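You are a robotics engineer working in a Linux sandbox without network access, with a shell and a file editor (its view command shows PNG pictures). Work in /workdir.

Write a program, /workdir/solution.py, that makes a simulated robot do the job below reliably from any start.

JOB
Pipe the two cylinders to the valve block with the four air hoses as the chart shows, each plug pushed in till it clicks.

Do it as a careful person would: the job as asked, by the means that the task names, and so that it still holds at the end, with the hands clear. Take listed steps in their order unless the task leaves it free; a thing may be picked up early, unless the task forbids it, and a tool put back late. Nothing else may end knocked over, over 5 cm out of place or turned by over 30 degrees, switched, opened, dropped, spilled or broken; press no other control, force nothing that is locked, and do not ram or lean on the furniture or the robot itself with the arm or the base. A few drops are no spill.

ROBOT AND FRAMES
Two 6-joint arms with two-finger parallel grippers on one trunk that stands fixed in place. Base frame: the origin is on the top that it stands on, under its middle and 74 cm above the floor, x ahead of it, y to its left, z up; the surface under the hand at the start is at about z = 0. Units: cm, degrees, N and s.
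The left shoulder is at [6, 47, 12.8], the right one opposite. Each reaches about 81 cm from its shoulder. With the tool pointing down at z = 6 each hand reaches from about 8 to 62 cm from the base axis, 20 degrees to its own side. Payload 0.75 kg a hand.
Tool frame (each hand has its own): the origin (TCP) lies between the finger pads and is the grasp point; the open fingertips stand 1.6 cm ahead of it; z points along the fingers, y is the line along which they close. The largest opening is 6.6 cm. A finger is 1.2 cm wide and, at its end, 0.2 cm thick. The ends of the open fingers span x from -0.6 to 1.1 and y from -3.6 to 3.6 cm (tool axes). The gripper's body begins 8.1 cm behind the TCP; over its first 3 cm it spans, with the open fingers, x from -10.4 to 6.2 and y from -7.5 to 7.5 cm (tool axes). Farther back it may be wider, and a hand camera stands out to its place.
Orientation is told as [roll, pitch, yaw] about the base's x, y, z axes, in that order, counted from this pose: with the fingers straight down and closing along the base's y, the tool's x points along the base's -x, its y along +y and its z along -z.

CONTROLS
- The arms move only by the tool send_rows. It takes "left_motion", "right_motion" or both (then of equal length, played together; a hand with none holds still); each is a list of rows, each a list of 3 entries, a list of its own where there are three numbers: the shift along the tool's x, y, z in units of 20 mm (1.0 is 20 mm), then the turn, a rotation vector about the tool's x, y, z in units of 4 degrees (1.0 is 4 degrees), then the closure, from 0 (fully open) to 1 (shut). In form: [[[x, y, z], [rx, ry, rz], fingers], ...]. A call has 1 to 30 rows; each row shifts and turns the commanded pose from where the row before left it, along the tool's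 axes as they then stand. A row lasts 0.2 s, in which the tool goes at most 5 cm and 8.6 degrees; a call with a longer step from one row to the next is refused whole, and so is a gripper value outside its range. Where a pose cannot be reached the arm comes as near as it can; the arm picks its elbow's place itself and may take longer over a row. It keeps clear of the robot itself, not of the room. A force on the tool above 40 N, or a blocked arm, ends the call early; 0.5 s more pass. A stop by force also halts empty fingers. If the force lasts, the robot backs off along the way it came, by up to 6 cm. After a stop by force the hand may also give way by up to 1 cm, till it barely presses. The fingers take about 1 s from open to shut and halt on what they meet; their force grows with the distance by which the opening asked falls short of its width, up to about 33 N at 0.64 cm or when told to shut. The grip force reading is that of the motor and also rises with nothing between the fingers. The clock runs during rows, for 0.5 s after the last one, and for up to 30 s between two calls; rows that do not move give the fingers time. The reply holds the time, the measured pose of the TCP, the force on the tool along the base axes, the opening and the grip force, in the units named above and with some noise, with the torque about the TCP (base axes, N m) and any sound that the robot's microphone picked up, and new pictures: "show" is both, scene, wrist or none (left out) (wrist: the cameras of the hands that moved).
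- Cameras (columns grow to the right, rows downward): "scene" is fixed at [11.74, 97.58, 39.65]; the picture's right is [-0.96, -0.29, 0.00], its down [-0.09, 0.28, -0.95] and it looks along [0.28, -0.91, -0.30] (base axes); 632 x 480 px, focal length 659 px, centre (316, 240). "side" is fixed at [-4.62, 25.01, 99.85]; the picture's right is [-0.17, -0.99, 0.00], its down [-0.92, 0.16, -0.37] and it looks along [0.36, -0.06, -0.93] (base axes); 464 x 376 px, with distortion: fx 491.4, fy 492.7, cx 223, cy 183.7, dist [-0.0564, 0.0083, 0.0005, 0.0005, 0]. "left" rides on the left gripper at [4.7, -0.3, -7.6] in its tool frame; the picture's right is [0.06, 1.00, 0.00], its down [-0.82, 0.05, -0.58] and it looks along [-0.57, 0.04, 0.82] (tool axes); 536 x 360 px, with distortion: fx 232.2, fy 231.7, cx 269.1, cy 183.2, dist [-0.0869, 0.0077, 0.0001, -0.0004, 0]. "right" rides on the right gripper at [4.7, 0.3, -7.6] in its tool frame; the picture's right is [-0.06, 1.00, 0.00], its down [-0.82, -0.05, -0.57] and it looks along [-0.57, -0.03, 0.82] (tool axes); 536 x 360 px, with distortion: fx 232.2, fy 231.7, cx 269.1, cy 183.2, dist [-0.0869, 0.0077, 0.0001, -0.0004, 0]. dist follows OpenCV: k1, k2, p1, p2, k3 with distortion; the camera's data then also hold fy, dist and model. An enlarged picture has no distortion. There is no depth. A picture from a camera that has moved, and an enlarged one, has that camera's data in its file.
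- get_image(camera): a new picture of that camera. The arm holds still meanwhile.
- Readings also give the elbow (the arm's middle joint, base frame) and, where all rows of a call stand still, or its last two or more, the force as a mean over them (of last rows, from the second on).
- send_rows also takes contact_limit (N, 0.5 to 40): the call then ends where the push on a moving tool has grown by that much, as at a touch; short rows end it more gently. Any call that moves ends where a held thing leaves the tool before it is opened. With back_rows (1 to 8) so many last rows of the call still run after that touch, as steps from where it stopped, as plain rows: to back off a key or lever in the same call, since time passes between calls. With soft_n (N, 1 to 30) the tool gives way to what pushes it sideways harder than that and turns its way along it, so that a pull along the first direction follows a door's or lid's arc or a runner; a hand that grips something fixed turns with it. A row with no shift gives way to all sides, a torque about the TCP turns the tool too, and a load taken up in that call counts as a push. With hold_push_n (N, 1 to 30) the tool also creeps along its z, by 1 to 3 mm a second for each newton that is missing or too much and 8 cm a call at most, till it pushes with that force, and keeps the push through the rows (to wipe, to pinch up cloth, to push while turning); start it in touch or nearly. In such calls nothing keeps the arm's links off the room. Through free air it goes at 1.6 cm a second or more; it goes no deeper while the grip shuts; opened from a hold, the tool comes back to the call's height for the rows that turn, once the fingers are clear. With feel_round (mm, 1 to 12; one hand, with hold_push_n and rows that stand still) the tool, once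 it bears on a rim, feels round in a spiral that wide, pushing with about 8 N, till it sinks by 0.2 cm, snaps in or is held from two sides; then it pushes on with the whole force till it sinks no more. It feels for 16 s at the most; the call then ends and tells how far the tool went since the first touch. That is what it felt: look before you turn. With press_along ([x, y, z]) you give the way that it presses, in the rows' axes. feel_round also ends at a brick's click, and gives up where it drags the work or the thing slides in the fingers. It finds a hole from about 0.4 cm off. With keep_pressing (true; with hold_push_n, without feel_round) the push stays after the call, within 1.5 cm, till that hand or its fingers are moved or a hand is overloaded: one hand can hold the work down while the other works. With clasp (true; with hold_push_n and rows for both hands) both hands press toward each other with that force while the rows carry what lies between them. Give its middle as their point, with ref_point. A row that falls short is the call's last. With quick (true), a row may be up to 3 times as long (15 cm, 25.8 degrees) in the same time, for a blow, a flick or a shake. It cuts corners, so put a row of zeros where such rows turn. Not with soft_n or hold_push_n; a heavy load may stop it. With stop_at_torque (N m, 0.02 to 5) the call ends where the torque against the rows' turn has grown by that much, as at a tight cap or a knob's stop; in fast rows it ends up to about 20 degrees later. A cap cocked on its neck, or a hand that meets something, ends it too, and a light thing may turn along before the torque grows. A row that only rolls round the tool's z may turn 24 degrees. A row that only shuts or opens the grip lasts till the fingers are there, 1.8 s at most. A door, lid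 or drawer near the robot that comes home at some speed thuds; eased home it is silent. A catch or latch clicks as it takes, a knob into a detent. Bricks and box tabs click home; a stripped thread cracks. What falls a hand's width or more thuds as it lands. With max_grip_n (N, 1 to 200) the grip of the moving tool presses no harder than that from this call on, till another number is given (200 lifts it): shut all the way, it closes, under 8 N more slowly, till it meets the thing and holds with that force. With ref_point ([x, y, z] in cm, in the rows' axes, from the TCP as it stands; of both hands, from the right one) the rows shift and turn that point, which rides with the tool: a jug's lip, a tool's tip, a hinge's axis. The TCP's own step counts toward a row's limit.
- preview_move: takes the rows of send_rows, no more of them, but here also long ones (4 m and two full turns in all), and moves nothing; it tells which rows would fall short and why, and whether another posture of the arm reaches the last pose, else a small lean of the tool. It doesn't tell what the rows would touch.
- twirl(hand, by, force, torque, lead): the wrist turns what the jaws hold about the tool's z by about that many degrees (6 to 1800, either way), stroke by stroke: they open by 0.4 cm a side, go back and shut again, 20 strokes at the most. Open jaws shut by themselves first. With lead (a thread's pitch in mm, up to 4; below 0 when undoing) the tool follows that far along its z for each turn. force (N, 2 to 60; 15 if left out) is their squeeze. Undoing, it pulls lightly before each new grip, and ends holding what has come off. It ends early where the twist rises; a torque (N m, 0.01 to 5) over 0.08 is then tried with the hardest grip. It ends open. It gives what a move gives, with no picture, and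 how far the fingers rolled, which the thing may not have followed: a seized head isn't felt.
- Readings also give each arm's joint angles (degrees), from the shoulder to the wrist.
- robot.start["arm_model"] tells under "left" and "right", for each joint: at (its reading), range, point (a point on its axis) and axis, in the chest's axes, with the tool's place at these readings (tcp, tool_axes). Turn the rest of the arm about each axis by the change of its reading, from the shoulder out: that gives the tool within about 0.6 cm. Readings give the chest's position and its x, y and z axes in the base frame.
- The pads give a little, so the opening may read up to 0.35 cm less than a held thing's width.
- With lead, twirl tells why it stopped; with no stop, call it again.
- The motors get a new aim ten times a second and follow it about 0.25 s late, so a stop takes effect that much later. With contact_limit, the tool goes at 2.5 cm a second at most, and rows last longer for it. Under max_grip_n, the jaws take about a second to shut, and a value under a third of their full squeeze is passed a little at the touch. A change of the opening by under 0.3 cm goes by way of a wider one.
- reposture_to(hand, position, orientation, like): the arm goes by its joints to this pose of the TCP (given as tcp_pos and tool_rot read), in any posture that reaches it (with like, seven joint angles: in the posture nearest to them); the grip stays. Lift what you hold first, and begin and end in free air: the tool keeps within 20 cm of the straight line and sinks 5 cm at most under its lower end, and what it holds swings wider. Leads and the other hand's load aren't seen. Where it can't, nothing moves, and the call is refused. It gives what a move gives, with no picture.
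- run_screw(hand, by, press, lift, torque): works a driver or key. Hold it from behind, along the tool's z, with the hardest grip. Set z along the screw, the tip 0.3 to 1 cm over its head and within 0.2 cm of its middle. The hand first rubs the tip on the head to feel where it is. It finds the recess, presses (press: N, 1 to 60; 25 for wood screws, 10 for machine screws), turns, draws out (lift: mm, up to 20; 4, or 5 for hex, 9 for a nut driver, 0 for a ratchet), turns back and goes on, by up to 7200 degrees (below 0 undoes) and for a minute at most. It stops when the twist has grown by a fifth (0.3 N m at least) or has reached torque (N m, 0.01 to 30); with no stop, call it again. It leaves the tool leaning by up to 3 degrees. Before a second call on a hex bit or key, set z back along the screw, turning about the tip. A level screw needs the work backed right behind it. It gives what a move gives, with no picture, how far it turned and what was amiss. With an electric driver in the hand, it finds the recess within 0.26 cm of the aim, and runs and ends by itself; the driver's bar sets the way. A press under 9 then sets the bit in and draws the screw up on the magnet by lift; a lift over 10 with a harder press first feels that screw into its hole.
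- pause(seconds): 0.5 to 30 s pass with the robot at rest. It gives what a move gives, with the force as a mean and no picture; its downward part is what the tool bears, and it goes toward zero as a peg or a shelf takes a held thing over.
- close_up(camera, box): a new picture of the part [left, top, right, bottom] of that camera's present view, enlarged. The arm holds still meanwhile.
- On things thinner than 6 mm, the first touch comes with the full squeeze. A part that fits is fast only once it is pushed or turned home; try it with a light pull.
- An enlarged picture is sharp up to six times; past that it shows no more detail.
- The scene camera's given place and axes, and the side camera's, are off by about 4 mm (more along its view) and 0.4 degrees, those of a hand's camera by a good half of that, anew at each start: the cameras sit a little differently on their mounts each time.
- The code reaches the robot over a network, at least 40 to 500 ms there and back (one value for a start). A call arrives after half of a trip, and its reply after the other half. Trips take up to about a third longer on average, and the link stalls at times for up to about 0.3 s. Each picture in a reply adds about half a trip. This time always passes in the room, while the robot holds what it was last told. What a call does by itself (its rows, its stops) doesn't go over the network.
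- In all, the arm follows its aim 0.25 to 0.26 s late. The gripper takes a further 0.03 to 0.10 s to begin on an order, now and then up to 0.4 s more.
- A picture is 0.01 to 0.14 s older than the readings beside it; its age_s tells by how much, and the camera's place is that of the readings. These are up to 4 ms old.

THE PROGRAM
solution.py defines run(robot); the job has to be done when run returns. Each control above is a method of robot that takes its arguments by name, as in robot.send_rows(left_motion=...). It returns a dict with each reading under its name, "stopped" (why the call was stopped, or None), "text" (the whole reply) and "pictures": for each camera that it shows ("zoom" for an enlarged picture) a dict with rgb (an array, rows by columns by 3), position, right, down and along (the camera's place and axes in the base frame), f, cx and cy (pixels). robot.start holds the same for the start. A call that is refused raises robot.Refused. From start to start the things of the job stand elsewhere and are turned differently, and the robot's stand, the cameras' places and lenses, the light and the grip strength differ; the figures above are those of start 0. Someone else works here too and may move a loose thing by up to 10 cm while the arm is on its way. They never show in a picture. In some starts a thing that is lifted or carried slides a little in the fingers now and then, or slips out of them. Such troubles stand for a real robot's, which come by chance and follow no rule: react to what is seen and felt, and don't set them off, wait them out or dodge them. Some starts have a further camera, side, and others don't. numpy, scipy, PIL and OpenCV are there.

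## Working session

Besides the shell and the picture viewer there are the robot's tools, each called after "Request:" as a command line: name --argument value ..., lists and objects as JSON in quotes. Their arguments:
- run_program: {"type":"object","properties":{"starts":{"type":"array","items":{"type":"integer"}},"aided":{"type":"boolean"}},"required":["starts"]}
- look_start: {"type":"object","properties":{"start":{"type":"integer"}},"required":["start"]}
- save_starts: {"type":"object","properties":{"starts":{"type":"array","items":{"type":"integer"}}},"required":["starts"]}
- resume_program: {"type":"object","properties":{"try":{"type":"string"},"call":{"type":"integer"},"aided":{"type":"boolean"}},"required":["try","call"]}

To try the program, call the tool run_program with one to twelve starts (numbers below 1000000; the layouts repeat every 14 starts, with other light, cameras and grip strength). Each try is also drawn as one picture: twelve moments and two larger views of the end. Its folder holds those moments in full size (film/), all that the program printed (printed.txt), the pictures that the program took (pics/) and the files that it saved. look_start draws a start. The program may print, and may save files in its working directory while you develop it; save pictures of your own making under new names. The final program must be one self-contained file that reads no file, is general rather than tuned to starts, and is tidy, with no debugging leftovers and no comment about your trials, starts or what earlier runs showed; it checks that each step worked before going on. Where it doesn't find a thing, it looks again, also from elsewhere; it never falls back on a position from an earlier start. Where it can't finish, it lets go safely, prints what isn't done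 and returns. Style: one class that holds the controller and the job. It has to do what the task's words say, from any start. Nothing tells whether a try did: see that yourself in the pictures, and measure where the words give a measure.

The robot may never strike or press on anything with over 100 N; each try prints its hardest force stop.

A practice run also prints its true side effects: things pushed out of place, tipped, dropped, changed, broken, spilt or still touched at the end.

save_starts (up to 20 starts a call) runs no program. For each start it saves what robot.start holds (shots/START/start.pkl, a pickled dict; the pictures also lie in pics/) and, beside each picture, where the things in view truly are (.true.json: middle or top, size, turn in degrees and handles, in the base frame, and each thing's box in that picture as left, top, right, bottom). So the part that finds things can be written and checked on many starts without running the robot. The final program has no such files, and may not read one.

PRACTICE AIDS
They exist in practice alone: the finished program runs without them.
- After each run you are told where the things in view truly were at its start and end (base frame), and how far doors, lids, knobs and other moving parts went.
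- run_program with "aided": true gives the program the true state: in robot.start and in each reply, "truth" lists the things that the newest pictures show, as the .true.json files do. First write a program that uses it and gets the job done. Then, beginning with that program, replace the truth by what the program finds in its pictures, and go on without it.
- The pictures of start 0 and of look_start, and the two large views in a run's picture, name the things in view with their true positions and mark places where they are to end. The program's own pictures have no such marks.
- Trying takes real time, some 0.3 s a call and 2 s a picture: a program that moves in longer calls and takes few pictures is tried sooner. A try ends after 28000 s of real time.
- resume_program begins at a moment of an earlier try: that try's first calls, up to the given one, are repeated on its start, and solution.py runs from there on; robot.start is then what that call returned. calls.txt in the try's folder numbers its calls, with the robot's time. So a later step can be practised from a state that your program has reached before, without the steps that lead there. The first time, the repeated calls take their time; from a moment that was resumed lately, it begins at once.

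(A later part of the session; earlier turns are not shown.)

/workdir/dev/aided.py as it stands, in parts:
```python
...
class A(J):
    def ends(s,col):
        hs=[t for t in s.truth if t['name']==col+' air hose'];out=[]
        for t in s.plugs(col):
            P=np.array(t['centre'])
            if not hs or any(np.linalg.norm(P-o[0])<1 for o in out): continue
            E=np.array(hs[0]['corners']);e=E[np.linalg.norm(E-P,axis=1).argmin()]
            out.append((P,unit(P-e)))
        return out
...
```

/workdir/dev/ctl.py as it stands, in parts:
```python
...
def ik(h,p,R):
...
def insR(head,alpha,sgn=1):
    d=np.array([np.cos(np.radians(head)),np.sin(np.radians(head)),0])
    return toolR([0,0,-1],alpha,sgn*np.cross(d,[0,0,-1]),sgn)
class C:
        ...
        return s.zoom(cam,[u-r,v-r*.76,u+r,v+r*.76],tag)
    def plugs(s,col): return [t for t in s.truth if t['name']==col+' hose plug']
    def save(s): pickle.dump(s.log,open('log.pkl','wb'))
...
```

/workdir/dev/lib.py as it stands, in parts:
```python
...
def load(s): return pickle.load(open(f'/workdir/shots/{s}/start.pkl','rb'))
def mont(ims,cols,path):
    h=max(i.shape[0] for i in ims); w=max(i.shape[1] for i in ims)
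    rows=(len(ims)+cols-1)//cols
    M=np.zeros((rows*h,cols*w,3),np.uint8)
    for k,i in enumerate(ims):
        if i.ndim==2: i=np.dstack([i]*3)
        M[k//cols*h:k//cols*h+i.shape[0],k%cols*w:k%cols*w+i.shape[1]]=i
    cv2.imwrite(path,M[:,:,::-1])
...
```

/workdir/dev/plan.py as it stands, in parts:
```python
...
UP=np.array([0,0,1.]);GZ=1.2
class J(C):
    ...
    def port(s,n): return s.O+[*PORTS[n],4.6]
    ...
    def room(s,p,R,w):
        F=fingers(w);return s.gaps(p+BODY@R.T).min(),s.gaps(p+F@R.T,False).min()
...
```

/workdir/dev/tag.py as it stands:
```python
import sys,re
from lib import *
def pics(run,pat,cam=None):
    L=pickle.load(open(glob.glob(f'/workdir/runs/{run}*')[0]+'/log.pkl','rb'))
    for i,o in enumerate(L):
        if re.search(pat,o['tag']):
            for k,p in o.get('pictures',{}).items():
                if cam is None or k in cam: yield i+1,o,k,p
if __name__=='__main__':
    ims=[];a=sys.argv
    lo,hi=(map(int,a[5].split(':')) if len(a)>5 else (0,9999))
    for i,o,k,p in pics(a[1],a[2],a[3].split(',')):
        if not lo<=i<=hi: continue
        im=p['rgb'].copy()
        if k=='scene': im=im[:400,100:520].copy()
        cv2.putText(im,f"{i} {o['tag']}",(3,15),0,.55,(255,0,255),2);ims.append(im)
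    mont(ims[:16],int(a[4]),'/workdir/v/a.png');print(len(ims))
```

View /workdir/runs/007_start7/film.png

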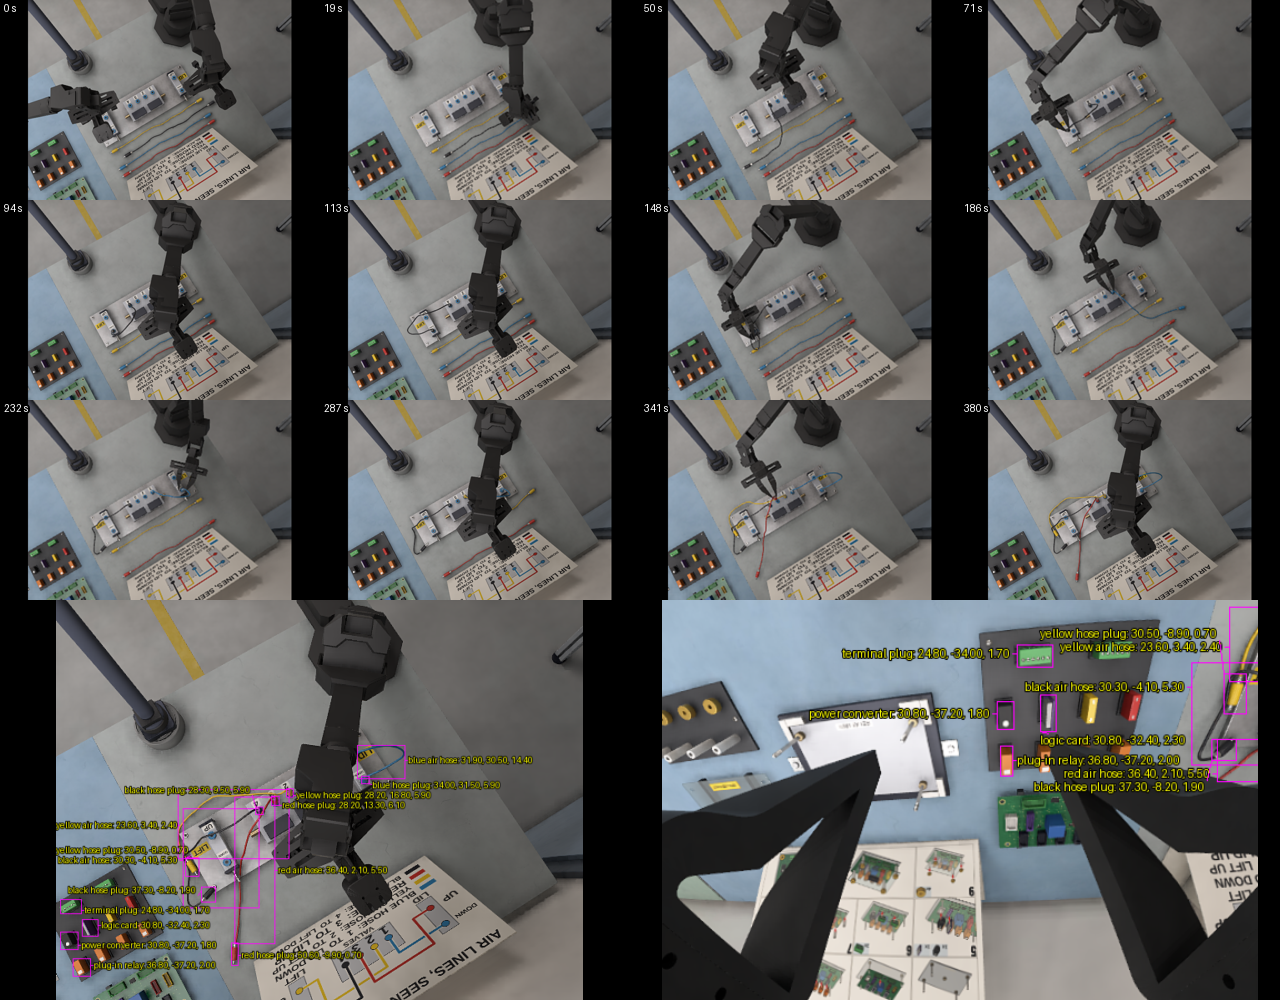

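View /workdir/runs/007_start13/film.png

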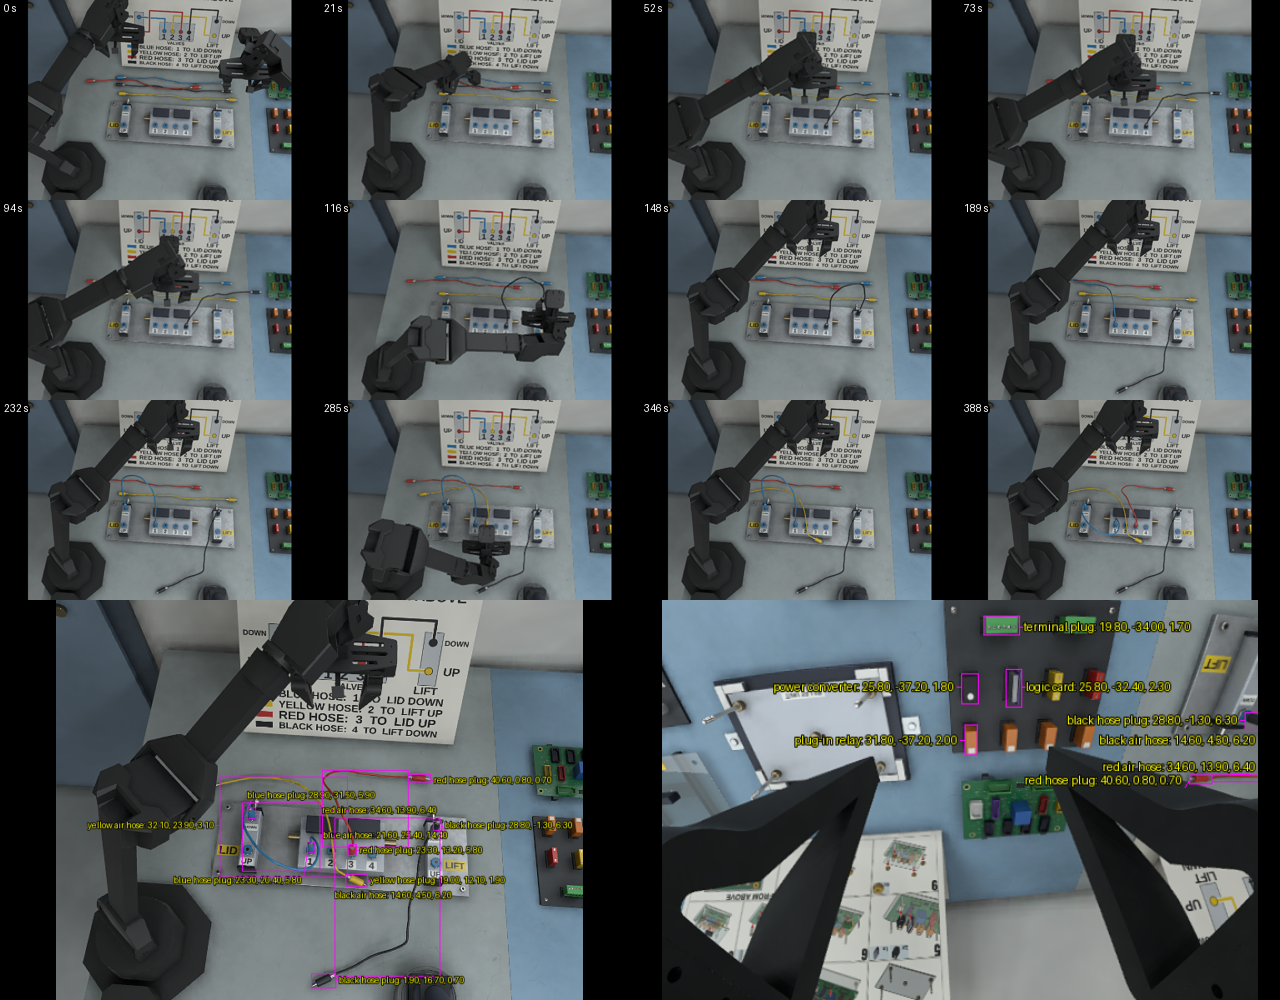

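```bash
cd /workdir/dev; cat > a.py <<'E'
from lib import *
ROW={0:23.3,3:23.3,4:23.3,5:23.3,8:23.3,11:23.3,13:23.3,1:18.3,6:18.3,12:18.3,2:28.3,7:28.3,9:28.3,10:28.3}
import matplotlib; 
E
python -c "import matplotlib" ; cat > a.py <<'E'
from lib import *
ROW={0:23.3,3:23.3,4:23.3,5:23.3,8:23.3,11:23.3,13:23.3,1:18.3,6:18.3,12:18.3,2:28.3,7:28.3,9:28.3,10:28.3}
COL=dict(yellow=(230,200,0),black=(0,0,0),blue=(0,100,255),red=(255,0,0))
ims=[]
for s in range(14):
    T=[]
    for f in glob.glob(f'/workdir/shots/{s}/pics/*.true.json')+glob.glob(f'/workdir/shots/{s+14}/pics/*.true.json'):
        j=json.load(open(f)); T+=j if isinstance(j,list) else j['things']
    r=ROW[s];im=np.full((230,400,3),255,np.uint8)
    def uv(x,y): return int((58-y)*5),int((r+34-x)*5)
    cv2.rectangle(im,uv(r-5.3,38),uv(r+9.7,-8),(150,150,150),1);cv2.line(im,uv(r+25.2,36),uv(r+25.2,-6),(0,150,0),2)
    line=f'{s} row {r}: '
    for c in COL:
        P=[]
        for t in T:
            if t['name']==c+' hose plug' and not any(np.linalg.norm(np.array(t['centre'])-p)<1 for p in P): P.append(np.array(t['centre']))
        P.sort(key=lambda p:-p[1])
        for p in P: cv2.circle(im,uv(*p[:2]),5,COL[c],-1)
        for t in T:
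            if t['name']==c+' air hose':
                for e in t['corners']: cv2.circle(im,uv(*e[:2]),2,COL[c],-1)
                cv2.circle(im,uv(*t['centre'][:2]),2,COL[c],-1)
        if len(P)==2: cv2.line(im,uv(*P[0][:2]),uv(*P[1][:2]),COL[c],1)
        line+=c[:3]+' '+' '.join(f'({p[0]-r:.1f},{p[1]:.1f})' for p in P)+'  '
    print(line);cv2.putText(im,f'{s} {r}',(3,15),0,.55,(255,0,255),2);ims.append(im)
mont(ims,4,'/workdir/v/a.png')
print([t for t in T if 'hose' in t['name']][:3])
E
python a.py
```

```text
0 row 23.3: yel (15.9,42.0) (13.5,0.2)  bla (17.4,33.6) (22.1,-7.7)  blu (19.9,27.4) (18.9,-14.5)  red (28.4,42.2) (23.0,0.8)  
1 row 18.3: yel (13.0,26.7) (14.1,-15.3)  bla (22.2,41.7) (15.3,0.9)  blu (17.1,28.4) (18.3,-13.5)  red (23.4,35.4) (23.1,-6.5)  
2 row 28.3: yel (13.0,28.4) (12.1,-13.6)  bla (15.4,41.4) (15.9,-0.5)  blu (20.0,29.4) (25.5,-12.1)  red (21.8,40.2) (22.3,-1.4)  
3 row 23.3: yel (11.9,45.6) (14.0,3.7)  bla (20.1,37.8) (17.1,-4.0)  blu (25.6,44.6) (18.5,3.2)  red (20.5,30.0) (20.4,-11.9)  
4 row 23.3: yel (11.5,27.7) (17.2,-13.1)  bla (23.6,32.2) (12.7,-6.7)  blu (15.4,45.0) (15.5,4.2)  red (27.3,42.0) (22.2,0.6)  
5 row 23.3: yel (13.8,43.0) (13.2,1.0)  bla (17.3,41.4) (16.8,-0.5)  blu (19.2,29.0) (29.0,-11.0)  red (22.5,41.0) (23.1,-0.9)  
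6 row 18.3: yel (11.1,35.8) (13.2,-6.0)  bla (18.4,36.1) (16.4,-5.7)  blu (12.1,45.0) (19.9,3.8)  red (21.7,35.1) (21.4,-6.9)  
7 row 28.3: yel (12.7,36.4) (12.5,-5.6)  bla (16.5,40.3) (16.8,-1.7)  blu (20.2,36.0) (20.2,-6.0)  red (23.4,36.0) (23.4,-6.0)  
8 row 23.3: yel (11.8,36.7) (12.4,-5.3)  bla (16.7,31.0) (17.4,-10.9)  blu (19.0,44.6) (18.4,2.6)  red (21.9,29.7) (24.5,-12.1)  
9 row 28.3: yel (9.0,44.3) (13.3,2.6)  bla (16.1,32.0) (21.6,-9.6)  blu (20.4,29.5) (25.3,-12.1)  red (16.5,42.7) (20.8,1.0)  
10 row 28.3: yel (18.7,43.0) (11.0,2.1)  bla (13.6,44.5) (16.0,2.7)  blu (19.6,25.8) (19.6,-16.2)  red (27.0,41.1) (22.5,-0.2)  
11 row 23.3: yel (8.5,35.0) (13.4,-5.9)  bla (12.7,44.1) (16.7,2.3)  blu (19.7,27.7) (22.1,-14.2)  red (26.9,42.2) (22.2,0.7)  
12 row 18.3: yel (12.6,28.3) (10.0,-13.6)  bla (14.2,41.9) (18.1,0.1)  blu (20.2,36.0) (20.2,-6.0)  red (23.4,36.0) (23.4,-6.0)  
13 row 23.3: yel (13.0,34.2) (13.3,-7.7)  bla (16.7,36.0) (16.7,-6.0)  blu (19.9,35.9) (20.2,-6.0)  red (17.5,47.7) (17.7,6.2)  
[{'name': 'blue air hose', 'centre': [43.4, 15.0, 0.3], 'corners': [[43.4, 34.0, 0.6], [43.5, -4.0, 0.6], [43.5, -4.0, 0.6], [43.4, 34.0, 0.6]], 'top_z': 0.6, 'box': [243, 171, 370, 273]}, {'name': 'blue hose plug', 'centre': [43.2, 35.9, 0.6], 'size': [1.3, 1.3, 4.4], 'yaw': -175.0, 'tilt': 90, 'foot_top_z': [-0.1, 1.4], 'box': [231, 163, 244, 173]}, {'name': 'blue hose plug', 'centre': [43.5, -6.0, 0.6], 'size': [1.3, 1.3, 4.4], 'yaw': 1.0, 'tilt': 90, 'foot_top_z': [-0.1, 1.4]}]Traceback (most recent call last):
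  File "<string>", line 1, in <module>
    import matplotlib
ModuleNotFoundError: No module named 'matplotlib'
```

View /workdir/v/a.png

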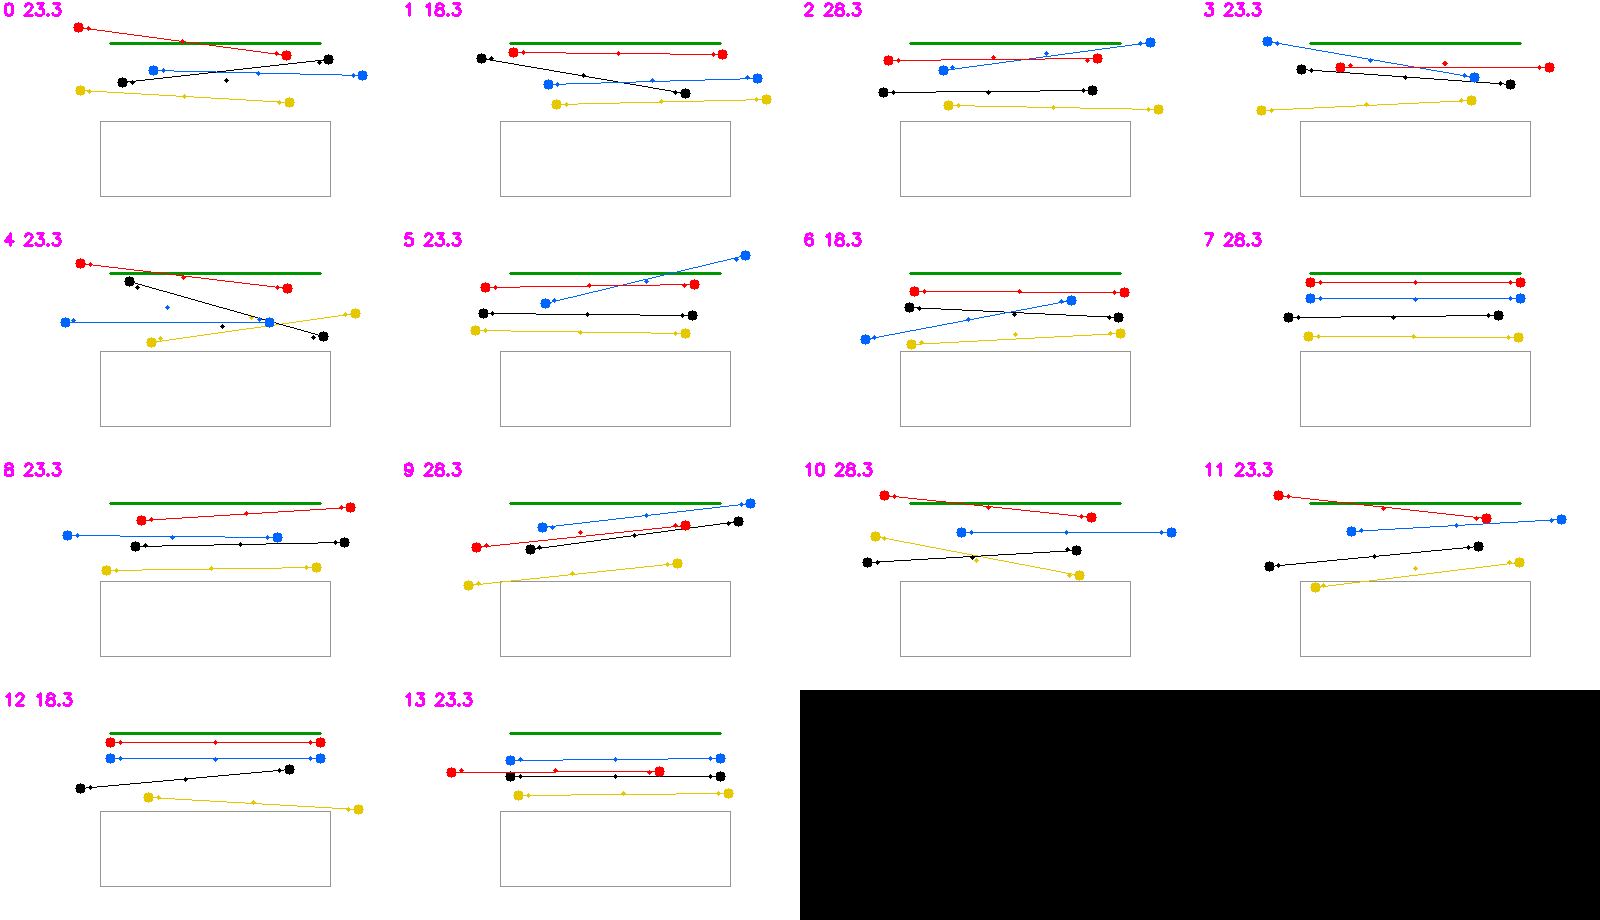

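```bash
cd /workdir/dev; cat > a.py <<'E'
from plan import *
class X(J):
    def __init__(s): pass
s=X()
for row in(18.3,23.3,28.3):
    s.O=np.array([row,15,0]);s.chart=(row+25.2,15);s.done={}
    print('row',row)
    for n in['LIFT DOWN','LIFT UP','4','3','2','1','LID UP','LID DOWN']:
        L=[]
        for hd in range(-120,46,15):
            R=insR(hd,60);p=s.port(n)+UP*1.45-R[:,2]*GZ
            Q=[q for q in ik('left',p,R) if q[4]>0]
            if not Q: continue
            q=Q[0];b,f=s.room(p,R,2.4)
            if b>.3 and f>0: L.append(f'{hd}:q1={q[0]:.0f},q3={q[2]:.0f},q4={q[3]:.0f},q5={q[4]:.0f},b{b:.1f}')
        print(' ',n,' | '.join(L));s.done[n]=1
E
python a.py; grep -n "LID" ../runs/007_start13/printed.txt | cut -c1-200 | head; python - <<'E'
import pickle
o=pickle.load(open('/workdir/shots/0/start.pkl','rb'));print(o['arm_model']['left'] if 'arm_model' in o else o.keys())
E
```

```text
row 18.3
  LIFT DOWN -120:q1=50,q3=102,q4=77,q5=56,b3.6 | -105:q1=54,q3=113,q4=93,q5=43,b1.0 | -60:q1=75,q3=123,q4=-145,q5=23,b0.7 | -45:q1=82,q3=118,q4=-109,q5=34,b1.3 | -30:q1=87,q3=110,q4=-88,q5=47,b1.8 | 30:q1=88,q3=47,q4=-53,q5=106,b2.9
  LIFT UP -90:q1=69,q3=127,q4=136,q5=27,b0.4 | -60:q1=86,q3=126,q4=-128,q5=29,b1.0
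  4 -90:q1=57,q3=147,q4=128,q5=37,b0.5 | -75:q1=69,q3=150,q4=170,q5=31,b0.8 | -60:q1=82,q3=148,q4=-144,q5=33,b1.9 | -45:q1=92,q3=143,q4=-111,q5=42,b4.0 | -30:q1=97,q3=135,q4=-89,q5=53,b4.0 | -15:q1=99,q3=125,q4=-74,q5=64,b1.4 | 0:q1=99,q3=113,q4=-62,q5=75,b0.6
  3 -105:q1=43,q3=145,q4=97,q5=50,b1.4 | -90:q1=52,q3=152,q4=123,q5=40,b1.7 | -75:q1=65,q3=156,q4=164,q5=33,b1.7 | -60:q1=80,q3=155,q4=-148,q5=35,b2.0 | -45:q1=92,q3=150,q4=-113,q5=43,b4.1 | -30:q1=98,q3=142,q4=-90,q5=54,b5.0 | -15:q1=101,q3=132,q4=-75,q5=64,b4.3 | 0:q1=100,q3=122,q4=-63,q5=74,b2.8
  2 -120:q1=34,q3=140,q4=75,q5=63,b2.7 | -105:q1=36,q3=150,q4=92,q5=54,b2.3 | -90:q1=44,q3=158,q4=116,q5=44,b1.9 | -75:q1=59,q3=162,q4=155,q5=35,b2.0 | -60:q1=78,q3=162,q4=-153,q5=35,b3.0 | -45:q1=92,q3=157,q4=-114,q5=44,b4.4 | -30:q1=100,q3=149,q4=-91,q5=54,b5.0 | -15:q1=102,q3=140,q4=-75,q5=64,b5.0 | 0:q1=101,q3=130,q4=-63,q5=73,b5.0 | 15:q1=99,q3=119,q4=-53,q5=82,b2.6
  1 -120:q1=27,q3=144,q4=71,q5=66,b0.7 | -105:q1=28,q3=153,q4=85,q5=58,b0.9 | -90:q1=34,q3=162,q4=106,q5=48,b0.4 | -75:q1=50,q3=168,q4=142,q5=37,b0.4 | -60:q1=74,q3=169,q4=-158,q5=34,b1.2 | -45:q1=93,q3=164,q4=-115,q5=45,b2.9 | -30:q1=102,q3=156,q4=-91,q5=55,b4.5 | -15:q1=104,q3=147,q4=-75,q5=64,b5.0 | 0:q1=103,q3=137,q4=-63,q5=72,b5.0 | 15:q1=100,q3=127,q4=-53,q5=80,b5.0
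  LID UP 30:q1=100,q3=142,q4=-42,q5=83,b2.7 | 45:q1=93,q3=134,q4=-35,q5=88,b1.3
  LID DOWN -120:q1=-1,q3=138,q4=49,q5=80,b5.0 | -105:q1=-5,q3=146,q4=58,q5=74,b2.9 | 45:q1=80,q3=134,q4=-45,q5=83,b1.0
row 23.3
  LIFT DOWN -120:q1=45,q3=93,q4=72,q5=61,b3.6 | -105:q1=48,q3=105,q4=86,q5=47,b1.0 | -60:q1=67,q3=119,q4=-161,q5=19,b0.7 | -45:q1=74,q3=116,q4=-117,q5=28,b1.3 | -30:q1=80,q3=108,q4=-92,q5=41,b2.7 | -15:q1=83,q3=98,q4=-77,q5=56,b1.5 | 0:q1=85,q3=84,q4=-66,q5=70,b1.5 | 15:q1=84,q3=67,q4=-59,q5=86,b1.5 | 30:q1=83,q3=44,q4=-55,q5=103,b2.9
  LIFT UP -90:q1=61,q3=122,q4=122,q5=29,b0.4 | -75:q1=69,q3=125,q4=166,q5=22,b1.2 | -60:q1=77,q3=124,q4=-141,q5=24,b2.6 | -45:q1=84,q3=119,q4=-107,q5=35,b3.1 | -30:q1=89,q3=110,q4=-87,q5=48,b1.0 | 30:q1=89,q3=47,q4=-52,q5=107,b2.7
  4 -90:q1=48,q3=140,q4=115,q5=40,b0.5 | -75:q1=57,q3=145,q4=150,q5=31,b0.8 | -60:q1=69,q3=146,q4=-164,q5=30,b1.9 | -45:q1=80,q3=142,q4=-124,q5=37,b4.0 | -30:q1=87,q3=135,q4=-98,q5=47,b5.0 | -15:q1=91,q3=125,q4=-80,q5=58,b5.0 | 0:q1=92,q3=114,q4=-67,q5=70,b1.1
  3 -105:q1=36,q3=137,q4=89,q5=54,b1.4 | -90:q1=42,q3=146,q4=110,q5=43,b1.7 | -75:q1=52,q3=151,q4=143,q5=34,b1.7 | -60:q1=66,q3=153,q4=-171,q5=31,b2.0 | -45:q1=78,q3=149,q4=-129,q5=38,b4.1 | -30:q1=87,q3=143,q4=-101,q5=47,b5.0 | -15:q1=91,q3=133,q4=-82,q5=58,b5.0 | 0:q1=92,q3=123,q4=-69,q5=68,b4.6 | 15:q1=91,q3=112,q4=-58,q5=79,b0.5
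  2 -120:q1=28,q3=131,q4=70,q5=67,b2.7 | -105:q1=30,q3=141,q4=84,q5=57,b2.3 | -90:q1=34,q3=150,q4=104,q5=47,b1.9 | -75:q1=45,q3=156,q4=135,q5=38,b2.0 | -45:q1=76,q3=156,q4=-134,q5=38,b4.4 | -30:q1=86,q3=150,q4=-104,q5=48,b5.0 | -15:q1=91,q3=141,q4=-84,q5=58,b5.0 | 0:q1=92,q3=131,q4=-70,q5=67,b5.0 | 15:q1=91,q3=120,q4=-59,q5=77,b3.6
  1 -120:q1=22,q3=134,q4=66,q5=70,b0.7 | -105:q1=22,q3=144,q4=79,q5=61,b0.9 | -90:q1=26,q3=154,q4=97,q5=52,b0.4 | -75:q1=35,q3=161,q4=123,q5=42,b0.4 | -60:q1=53,q3=165,q4=169,q5=33,b1.2 | -45:q1=72,q3=163,q4=-139,q5=37,b3.1 | -30:q1=85,q3=157,q4=-106,q5=48,b4.7 | -15:q1=91,q3=148,q4=-85,q5=58,b5.0 | 0:q1=92,q3=139,q4=-71,q5=66,b5.0 | 15:q1=91,q3=128,q4=-60,q5=75,b5.0
  LID UP -120:q1=-1,q3=141,q4=49,q5=79,b4.1 | -105:q1=-6,q3=149,q4=58,q5=74,b1.5 | 15:q1=93,q3=151,q4=-60,q5=72,b0.8 | 30:q1=89,q3=142,q4=-51,q5=78,b3.5 | 45:q1=83,q3=134,q4=-43,q5=84,b1.3
  LID DOWN -120:q1=-0,q3=127,q4=49,q5=83,b5.0 | -105:q1=-4,q3=136,q4=58,q5=75,b5.0 | -90:q1=-7,q3=146,q4=68,q5=68,b4.9 | -75:q1=-7,q3=155,q4=82,q5=60,b3.2 | -60:q1=-1,q3=164,q4=101,q5=51,b3.0 | 0:q1=74,q3=159,q4=-89,q5=56,b1.5 | 45:q1=71,q3=131,q4=-52,q5=80,b1.0
row 28.3
  LIFT DOWN -120:q1=41,q3=82,q4=68,q5=66,b3.6 | -105:q1=43,q3=95,q4=79,q5=51,b1.0 | -45:q1=67,q3=112,q4=-124,q5=23,b1.3 | -30:q1=73,q3=106,q4=-96,q5=36,b2.7 | -15:q1=77,q3=95,q4=-79,q5=51,b1.5 | 0:q1=79,q3=82,q4=-68,q5=66,b1.5 | 15:q1=79,q3=64,q4=-61,q5=82,b1.5 | 30:q1=78,q3=38,q4=-57,q5=100,b2.9
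  LIFT UP -90:q1=54,q3=116,q4=109,q5=32,b0.4 | -75:q1=61,q3=120,q4=146,q5=22,b1.2 | -60:q1=69,q3=121,q4=-157,q5=20,b2.6 | -45:q1=76,q3=117,q4=-115,q5=30,b4.2 | -30:q1=82,q3=109,q4=-91,q5=43,b4.3 | -15:q1=85,q3=98,q4=-76,q5=57,b0.9 | 0:q1=86,q3=84,q4=-66,q5=72,b1.1 | 15:q1=86,q3=68,q4=-58,q5=87,b1.8 | 30:q1=84,q3=45,q4=-54,q5=104,b5.0
  4 -90:q1=41,q3=133,q4=104,q5=43,b0.5 | -75:q1=48,q3=139,q4=134,q5=33,b0.8 | -45:q1=69,q3=139,q4=-138,q5=32,b4.0 | -30:q1=77,q3=134,q4=-107,q5=42,b5.0 | -15:q1=82,q3=125,q4=-86,q5=53,b5.0 | 0:q1=84,q3=114,q4=-72,q5=65,b4.2 | 15:q1=84,q3=102,q4=-61,q5=77,b3.3 | 30:q1=82,q3=89,q4=-53,q5=89,b2.4
  3 -105:q1=31,q3=128,q4=82,q5=57,b1.4 | -90:q1=35,q3=137,q4=100,q5=46,b1.7 | -75:q1=43,q3=144,q4=128,q5=36,b1.7 | -60:q1=54,q3=148,q4=169,q5=30,b2.0 | -45:q1=66,q3=146,q4=-145,q5=33,b4.1 | -30:q1=75,q3=141,q4=-112,q5=42,b5.0 | -15:q1=81,q3=133,q4=-90,q5=52,b5.0 | 0:q1=83,q3=122,q4=-74,q5=63,b5.0 | 15:q1=83,q3=111,q4=-63,q5=75,b4.5
  2 -120:q1=24,q3=121,q4=66,q5=71,b2.7 | -105:q1=25,q3=132,q4=78,q5=61,b2.3 | -90:q1=28,q3=141,q4=96,q5=50,b1.9 | -75:q1=35,q3=149,q4=121,q5=40,b2.0 | -60:q1=47,q3=153,q4=160,q5=32,b3.0 | -45:q1=62,q3=153,q4=-153,q5=33,b4.4 | -30:q1=73,q3=148,q4=-117,q5=41,b5.0 | -15:q1=80,q3=140,q4=-93,q5=52,b5.0 | 0:q1=83,q3=130,q4=-76,q5=62,b5.0 | 15:q1=83,q3=120,q4=-64,q5=72,b5.0
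  1 -120:q1=19,q3=124,q4=62,q5=74,b0.7 | -105:q1=18,q3=135,q4=74,q5=64,b0.9 | -90:q1=20,q3=144,q4=90,q5=54,b0.4 | -75:q1=27,q3=153,q4=112,q5=44,b0.4 | -60:q1=39,q3=158,q4=148,q5=35,b1.2 | -45:q1=56,q3=159,q4=-163,q5=33,b3.1 | -30:q1=70,q3=155,q4=-122,q5=41,b4.7 | -15:q1=78,q3=147,q4=-96,q5=51,b5.0 | 0:q1=82,q3=138,q4=-79,q5=61,b5.0 | 15:q1=82,q3=128,q4=-66,q5=71,b5.0
  LID UP -120:q1=-1,q3=130,q4=49,q5=82,b4.7 | -105:q1=-5,q3=139,q4=58,q5=75,b5.0 | -90:q1=-7,q3=149,q4=68,q5=68,b3.6 | -75:q1=-7,q3=158,q4=82,q5=60,b1.9 | -60:q1=-1,q3=167,q4=101,q5=51,b1.6 | -15:q1=71,q3=168,q4=-106,q5=48,b0.8 | 0:q1=79,q3=160,q4=-85,q5=58,b1.8 | 15:q1=79,q3=151,q4=-71,q5=66,b3.1 | 30:q1=77,q3=141,q4=-60,q5=73,b3.7 | 45:q1=73,q3=132,q4=-51,q5=81,b1.3
  LID DOWN -120:q1=-0,q3=115,q4=48,q5=86,b5.0 | -105:q1=-4,q3=125,q4=57,q5=78,b5.0 | -90:q1=-6,q3=136,q4=68,q5=69,b5.0 | -75:q1=-5,q3=145,q4=81,q5=60,b5.0 | -60:q1=-1,q3=154,q4=100,q5=50,b4.3 | -45:q1=10,q3=161,q4=129,q5=40,b3.1 | 0:q1=58,q3=155,q4=-103,q5=49,b1.5 | 45:q1=62,q3=126,q4=-58,q5=77,b1.0
146:== blue [43.3 42.7  0.7] [0.35 0.94 0.  ] 60 0 LID DOWN 0
165:129 fed blue LID DOWN 220.9 left [27.35, 31.06, 5.89] [-0.5, -61.3, 0.3] F [-4.4, 2.7, 3.8] w 1.21 22.6 stopped in row 5 (left hand): it sank and bears again, or is held from two sides; the comman
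169:132 left blue LID DOWN 224.3 left [23.09, 31.09, 8.17] [-0.4, -61.2, 0.4] F [0.0, -2.0, -2.7] w 2.47 0.1  
285:DONE {'4': 'black', 'LIFT DOWN': 'black', '1': 'blue', 'LID DOWN': 'blue', '3': 'red'}
{'at': [27.02, 0.68, 0.0, 88.98, -0.01, 91.24, 26.89], 'range': [[-175.0, 175.0], [-104.0, 70.0], [0.0, 0.0], [2.0, 178.0], [-175.0, 175.0], [-105.0, 126.0], [-175.0, 175.0]], 'point': [[6.0, 47.0, -4.8], [6.0, 47.0, 0.0], [6.0, 47.0, 0.0], [11.62, 44.13, 29.93], [29.44, 35.05, 30.05], [38.35, 30.5, 30.11], [38.2, 30.58, 19.63]], 'axis': [[0.0, 0.0, -1.0], [0.4544, 0.8908, 0.0], [0.0, 0.0, 0.0], [0.4544, 0.8908, 0.0], [-0.8908, 0.4543, -0.0059], [0.4544, 0.8908, 0.0001], [0.014, -0.0073, 0.9999]], 'slides': [False, False, False, False, False, False, False], 'tcp': [38.07, 30.65, 10.14], 'tool_axes': [[-0.9999, 0.0014, 0.0132], [0.0015, 1.0, 0.0073], [-0.0132, 0.0073, -0.9999]]}
```

```bash
cd /workdir/dev; python tag.py 007_start13 '^hover ' left 3; grep -E "^   d |heard|since the first|fed" ../runs/007_start13/printed.txt ../runs/007_start7/printed.txt | cut -d: -f2- | cut -c1-330 | awk '/^   d /{l=$0;next} /fed/{print l} {print}'
```

```text
21
   d [ 0.    0.11 -0.2 ] [ 0.   -0.05 -1.  ]
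24 fed black 4 42.3 left [21.59, 9.42, 6.04] [-2.6, -61.5, -13.0] F [-0.5, 0.0, 1.3] w 1.18 22.7 stopped in row 5 (left hand): it sank and bears again, or is held from two sides; the commanded pose is now the measured one 
      ['left_mean force: [-1.77, 3.1, 8.72]', 'left_wrist_torque: [0.05, 0.02, -0.06]', 'left_joint angles: [92.2, 17.7, 0.0, 125.5, -82.0, 59.5, 138.9]', 'the left tool went since the first touch: [-0.02, 0.01, -0.58]', 'heard: snap', 'stopped in row 5 (left hand): it sank and bears again, or is held from two sides; the command
   d [-0.2  -0.18 -0.1 ] [ 0.   -0.05 -1.  ]
75 fed black LIFT DOWN 136.0 left [27.11, -2.21, 6.87] [-1.3, -57.5, 2.1] F [0.0, 3.2, 0.0] w 1.17 23.0 stopped in row 5 (left hand): it sank and bears again, or is held from two sides; the commanded pose is now the measured one 
      ['left_mean force: [0.13, 2.84, 8.87]', 'left_wrist_torque: [-0.05, 0.01, -0.1]', 'left_joint angles: [85.1, 38.8, 0.0, 80.8, -62.7, 71.2, 114.5]', 'the left tool went since the first touch: [0.03, -0.11, -0.83]', 'heard: snap', 'stopped in row 5 (left hand): it sank and bears again, or is held from two sides; the commande
   d [ 0.1  0.  -0.3] [ 0.  0. -1.]
102 fed blue 1 178.3 left [21.56, 19.88, 6.62] [-1.6, -60.8, 1.6] F [0.2, 1.1, 2.7] w 1.18 23.0 stopped in row 5 (left hand): it sank and bears again, or is held from two sides; the commanded pose is now the measured one 
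      ['left_mean force: [-1.5, 1.79, 8.38]', 'left_wrist_torque: [-0.03, 0.01, -0.06]', 'left_joint angles: [93.9, 9.2, 0.0, 137.6, -70.1, 67.8, 144.7]', 'the left tool went since the first touch: [0.06, 0.11, -0.84]', 'heard: snap', 'stops so far: 1, the hardest at 41 N', 'stopped in row 5 (left hand): it sank and bears again,
   d [ 0.   0.  -0.2] [ 0.  0. -1.]
129 fed blue LID DOWN 220.9 left [27.35, 31.06, 5.89] [-0.5, -61.3, 0.3] F [-4.4, 2.7, 3.8] w 1.21 22.6 stopped in row 5 (left hand): it sank and bears again, or is held from two sides; the commanded pose is now the measured one 
      ['left_mean force: [-1.45, 1.39, 8.43]', 'left_wrist_torque: [0.11, 0.08, -0.02]', 'left_joint angles: [76.4, -2.8, 0.0, 159.5, -90.1, 58.4, 153.4]', 'the left tool went since the first touch: [-0.07, 0.26, -0.88]', 'heard: snap', 'stops so far: 1, the hardest at 41 N', 'stopped in row 5 (left hand): it sank and bears agai
   d [-0.1  -0.11 -0.3 ] [ 0.    0.05 -1.  ]
168 fed yellow 2 284.6 left [20.87, 15.88, 6.54] [-0.3, -60.6, 0.5] F [-0.7, 0.1, 0.1] w 0.0 16.1 stopped in row 5 (left hand): the held thing left the tool; the commanded pose is now the measured one 
      ['left_mean force: [-0.67, 3.63, 6.66]', 'left_wrist_torque: [0.01, 0.0, -0.07]', 'left_joint angles: [94.7, 14.5, 0.0, 128.7, -67.9, 69.5, 140.5]', 'the left tool went since the first touch: [-0.15, -0.15, -0.75]', 'stops so far: 1, the hardest at 41 N', 'stopped in row 5 (left hand): the held thing left the tool; the com
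   d [ 0.01 -0.01 -0.39] [ 0.5  -0.04 -0.87]
195 fed yellow 2 334.5 left [22.36, 16.82, 5.91] [-3.2, -61.0, 1.6] F [-4.2, 6.2, 13.4] w 1.17 22.5  
      ['left_mean force: [-0.94, 0.74, 9.79]', 'left_wrist_torque: [-0.09, -0.07, -0.03]', 'left_joint angles: [92.1, 13.7, 0.0, 132.6, -72.9, 66.2, 144.4]', 'the left tool went since the first touch: [0.77, 0.64, -0.39]', 'stops so far: 1, the hardest at 41 N']
   d [ 0.   -0.09 -0.1 ] [ 0.   -0.05 -1.  ]
222 fed red 3 376.9 left [21.71, 12.73, 6.36] [-2.2, -61.1, 2.2] F [-0.9, 0.0, 1.8] w 1.17 23.1 stopped in row 5 (left hand): it sank and bears again, or is held from two sides; the commanded pose is now the measured one 
      ['left_mean force: [-2.2, 3.6, 8.5]', 'left_wrist_torque: [0.03, 0.04, -0.05]', 'left_joint angles: [93.0, 18.8, 0.0, 122.0, -68.9, 69.6, 138.9]', 'the left tool went since the first touch: [-0.03, 0.0, -0.62]', 'heard: snap', 'stops so far: 1, the hardest at 41 N', 'stopped in row 5 (left hand): it sank and bears again, o
   d [-0.01 -0.1  -0.2 ] [ 0.05  0.   -1.  ]
24 fed black 4 41.2 left [27.12, 9.73, 6.41] [-2.1, -61.3, 1.5] F [0.7, 1.2, 0.2] w 1.18 23.3 stopped in row 5 (left hand): it sank and bears again, or is held from two sides; the commanded pose is now the measured one 
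      ['left_mean force: [-1.56, 2.69, 8.93]', 'left_wrist_torque: [-0.04, 0.16, -0.13]', 'left_joint angles: [84.4, 22.6, 0.0, 115.3, -74.1, 65.0, 133.7]', 'the left tool went since the first touch: [-0.02, 0.03, -0.58]', 'heard: snap', 'stopped in row 5 (left hand): it sank and bears again, or is held from two sides; the comma
   d [ 0.02 -0.2  -0.2 ] [-0.05  0.   -1.  ]
51 fed black LIFT DOWN 84.7 left [32.76, -1.43, 7.1] [-1.9, -57.9, 1.9] F [0.0, 1.9, -0.9] w 1.17 22.9 stopped in row 5 (left hand): it sank and bears again, or is held from two sides; the commanded pose is now the measured one 
      ['left_mean force: [0.03, 1.51, 8.58]', 'left_wrist_torque: [-0.06, 0.0, -0.15]', 'left_joint angles: [78.5, 38.4, 0.0, 81.4, -65.7, 65.4, 112.1]', 'the left tool went since the first touch: [0.0, -0.06, -0.58]', 'stopped in row 5 (left hand): it sank and bears again, or is held from two sides; the commanded pose is now th
   d [0.04 0.43 0.48] [-0.88  0.44 -0.17]
90 fed black LIFT DOWN 148.3 left [35.03, -2.84, 5.77] [-4.1, -61.3, 2.0] F [-0.7, 2.1, -0.9] w 1.2 15.7 stopped in row 5 (left hand): it sank and bears again, or is held from two sides; the commanded pose is now the measured one 
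      ['left_mean force: [-0.86, -1.66, 8.96]', 'left_wrist_torque: [-0.07, 0.08, -0.11]', 'left_joint angles: [76.8, 42.6, 0.0, 78.5, -71.3, 63.1, 114.7]', 'the left tool went since the first touch: [-0.01, -0.17, -0.23]', 'stopped in row 5 (left hand): it sank and bears again, or is held from two sides; the commanded pose is n
   d [-0.1  -0.09 -0.2 ] [ 0.   -0.05 -1.  ]
117 fed blue 1 186.2 left [26.95, 20.48, 6.67] [-0.4, -61.4, 0.0] F [-1.4, -0.6, 0.6] w 1.18 22.7 stopped in row 5 (left hand): it sank and bears again, or is held from two sides; the commanded pose is now the measured one 
      ['left_mean force: [-2.02, 2.42, 8.59]', 'left_wrist_torque: [0.04, -0.12, 0.06]', 'left_joint angles: [82.6, 8.8, 0.0, 138.7, -79.8, 62.1, 143.1]', 'the left tool went since the first touch: [0.04, -0.03, -0.59]', 'heard: snap', 'stopped in row 5 (left hand): it sank and bears again, or is held from two sides; the command
   d [ 0.21  0.   -0.1 ] [-0.05  0.   -1.  ]
144 fed blue LID DOWN 229.9 left [33.65, 32.29, 6.4] [-0.3, -63.6, -45.2] F [-1.4, -0.6, 1.2] w 1.18 22.9 stopped in row 5 (left hand): it sank and bears again, or is held from two sides; the commanded pose is now the measured one 
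      ['left_mean force: [-1.46, -0.72, 10.53]', 'left_wrist_torque: [-0.03, -0.05, 0.06]', 'left_joint angles: [7.4, -3.6, 0.0, 161.7, 131.4, 47.4, -161.7]', 'the left tool went since the first touch: [0.03, 0.07, -1.0]', 'heard: snap', 'stopped in row 5 (left hand): it sank and bears again, or is held from two sides; the comma
   d [ 0.01 -0.09 -0.31] [-0.05 -0.05 -1.  ]
171 fed yellow 2 276.7 left [27.01, 16.96, 7.0] [-1.8, -61.0, 0.4] F [1.1, 1.7, 0.3] w 1.19 23.0 stopped in row 5 (left hand): it sank and bears again, or is held from two sides; the commanded pose is now the measured one 
      ['left_mean force: [-0.19, 1.43, 9.42]', 'left_wrist_torque: [-0.02, 0.03, -0.1]', 'left_joint angles: [83.1, 12.0, 0.0, 131.9, -78.3, 62.0, 139.7]', 'the left tool went since the first touch: [0.1, -0.03, -0.6]', 'heard: snap', 'stopped in row 5 (left hand): it sank and bears again, or is held from two sides; the commande
   d [0.61 0.04 0.57] [ 0.22  0.25 -0.94]
198 fed yellow LIFT UP 314.7 left [26.13, -2.15, 6.91] [-3.5, -62.5, -27.9] F [0.4, 0.6, 1.1] w 1.14 23.0 stopped in row 5 (left hand): it sank and bears again, or is held from two sides; the commanded pose is now the measured one 
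      ['left_mean force: [-1.91, 0.93, 5.2]', 'left_wrist_torque: [0.0, 0.11, -0.07]', 'left_joint angles: [82.7, 26.3, 0.0, 107.9, -95.0, 43.7, 128.3]', 'the left tool went since the first touch: [0.15, -0.28, -0.71]', 'stopped in row 5 (left hand): it sank and bears again, or is held from two sides; the commanded pose is now t
   d [-0.  -0.2 -0.2] [ 0.  0. -1.]
225 fed red 3 365.0 left [26.43, 13.46, 6.47] [-4.5, -61.6, 2.4] F [8.7, -10.8, 6.7] w 1.17 23.1  
      ['left_mean force: [-0.63, 0.94, 9.46]', 'left_wrist_torque: [-0.1, -0.09, -0.16]', 'left_joint angles: [85.0, 17.1, 0.0, 125.2, -77.2, 63.4, 139.8]', 'the left tool went since the first touch: [-0.28, 0.16, -0.55]']
```

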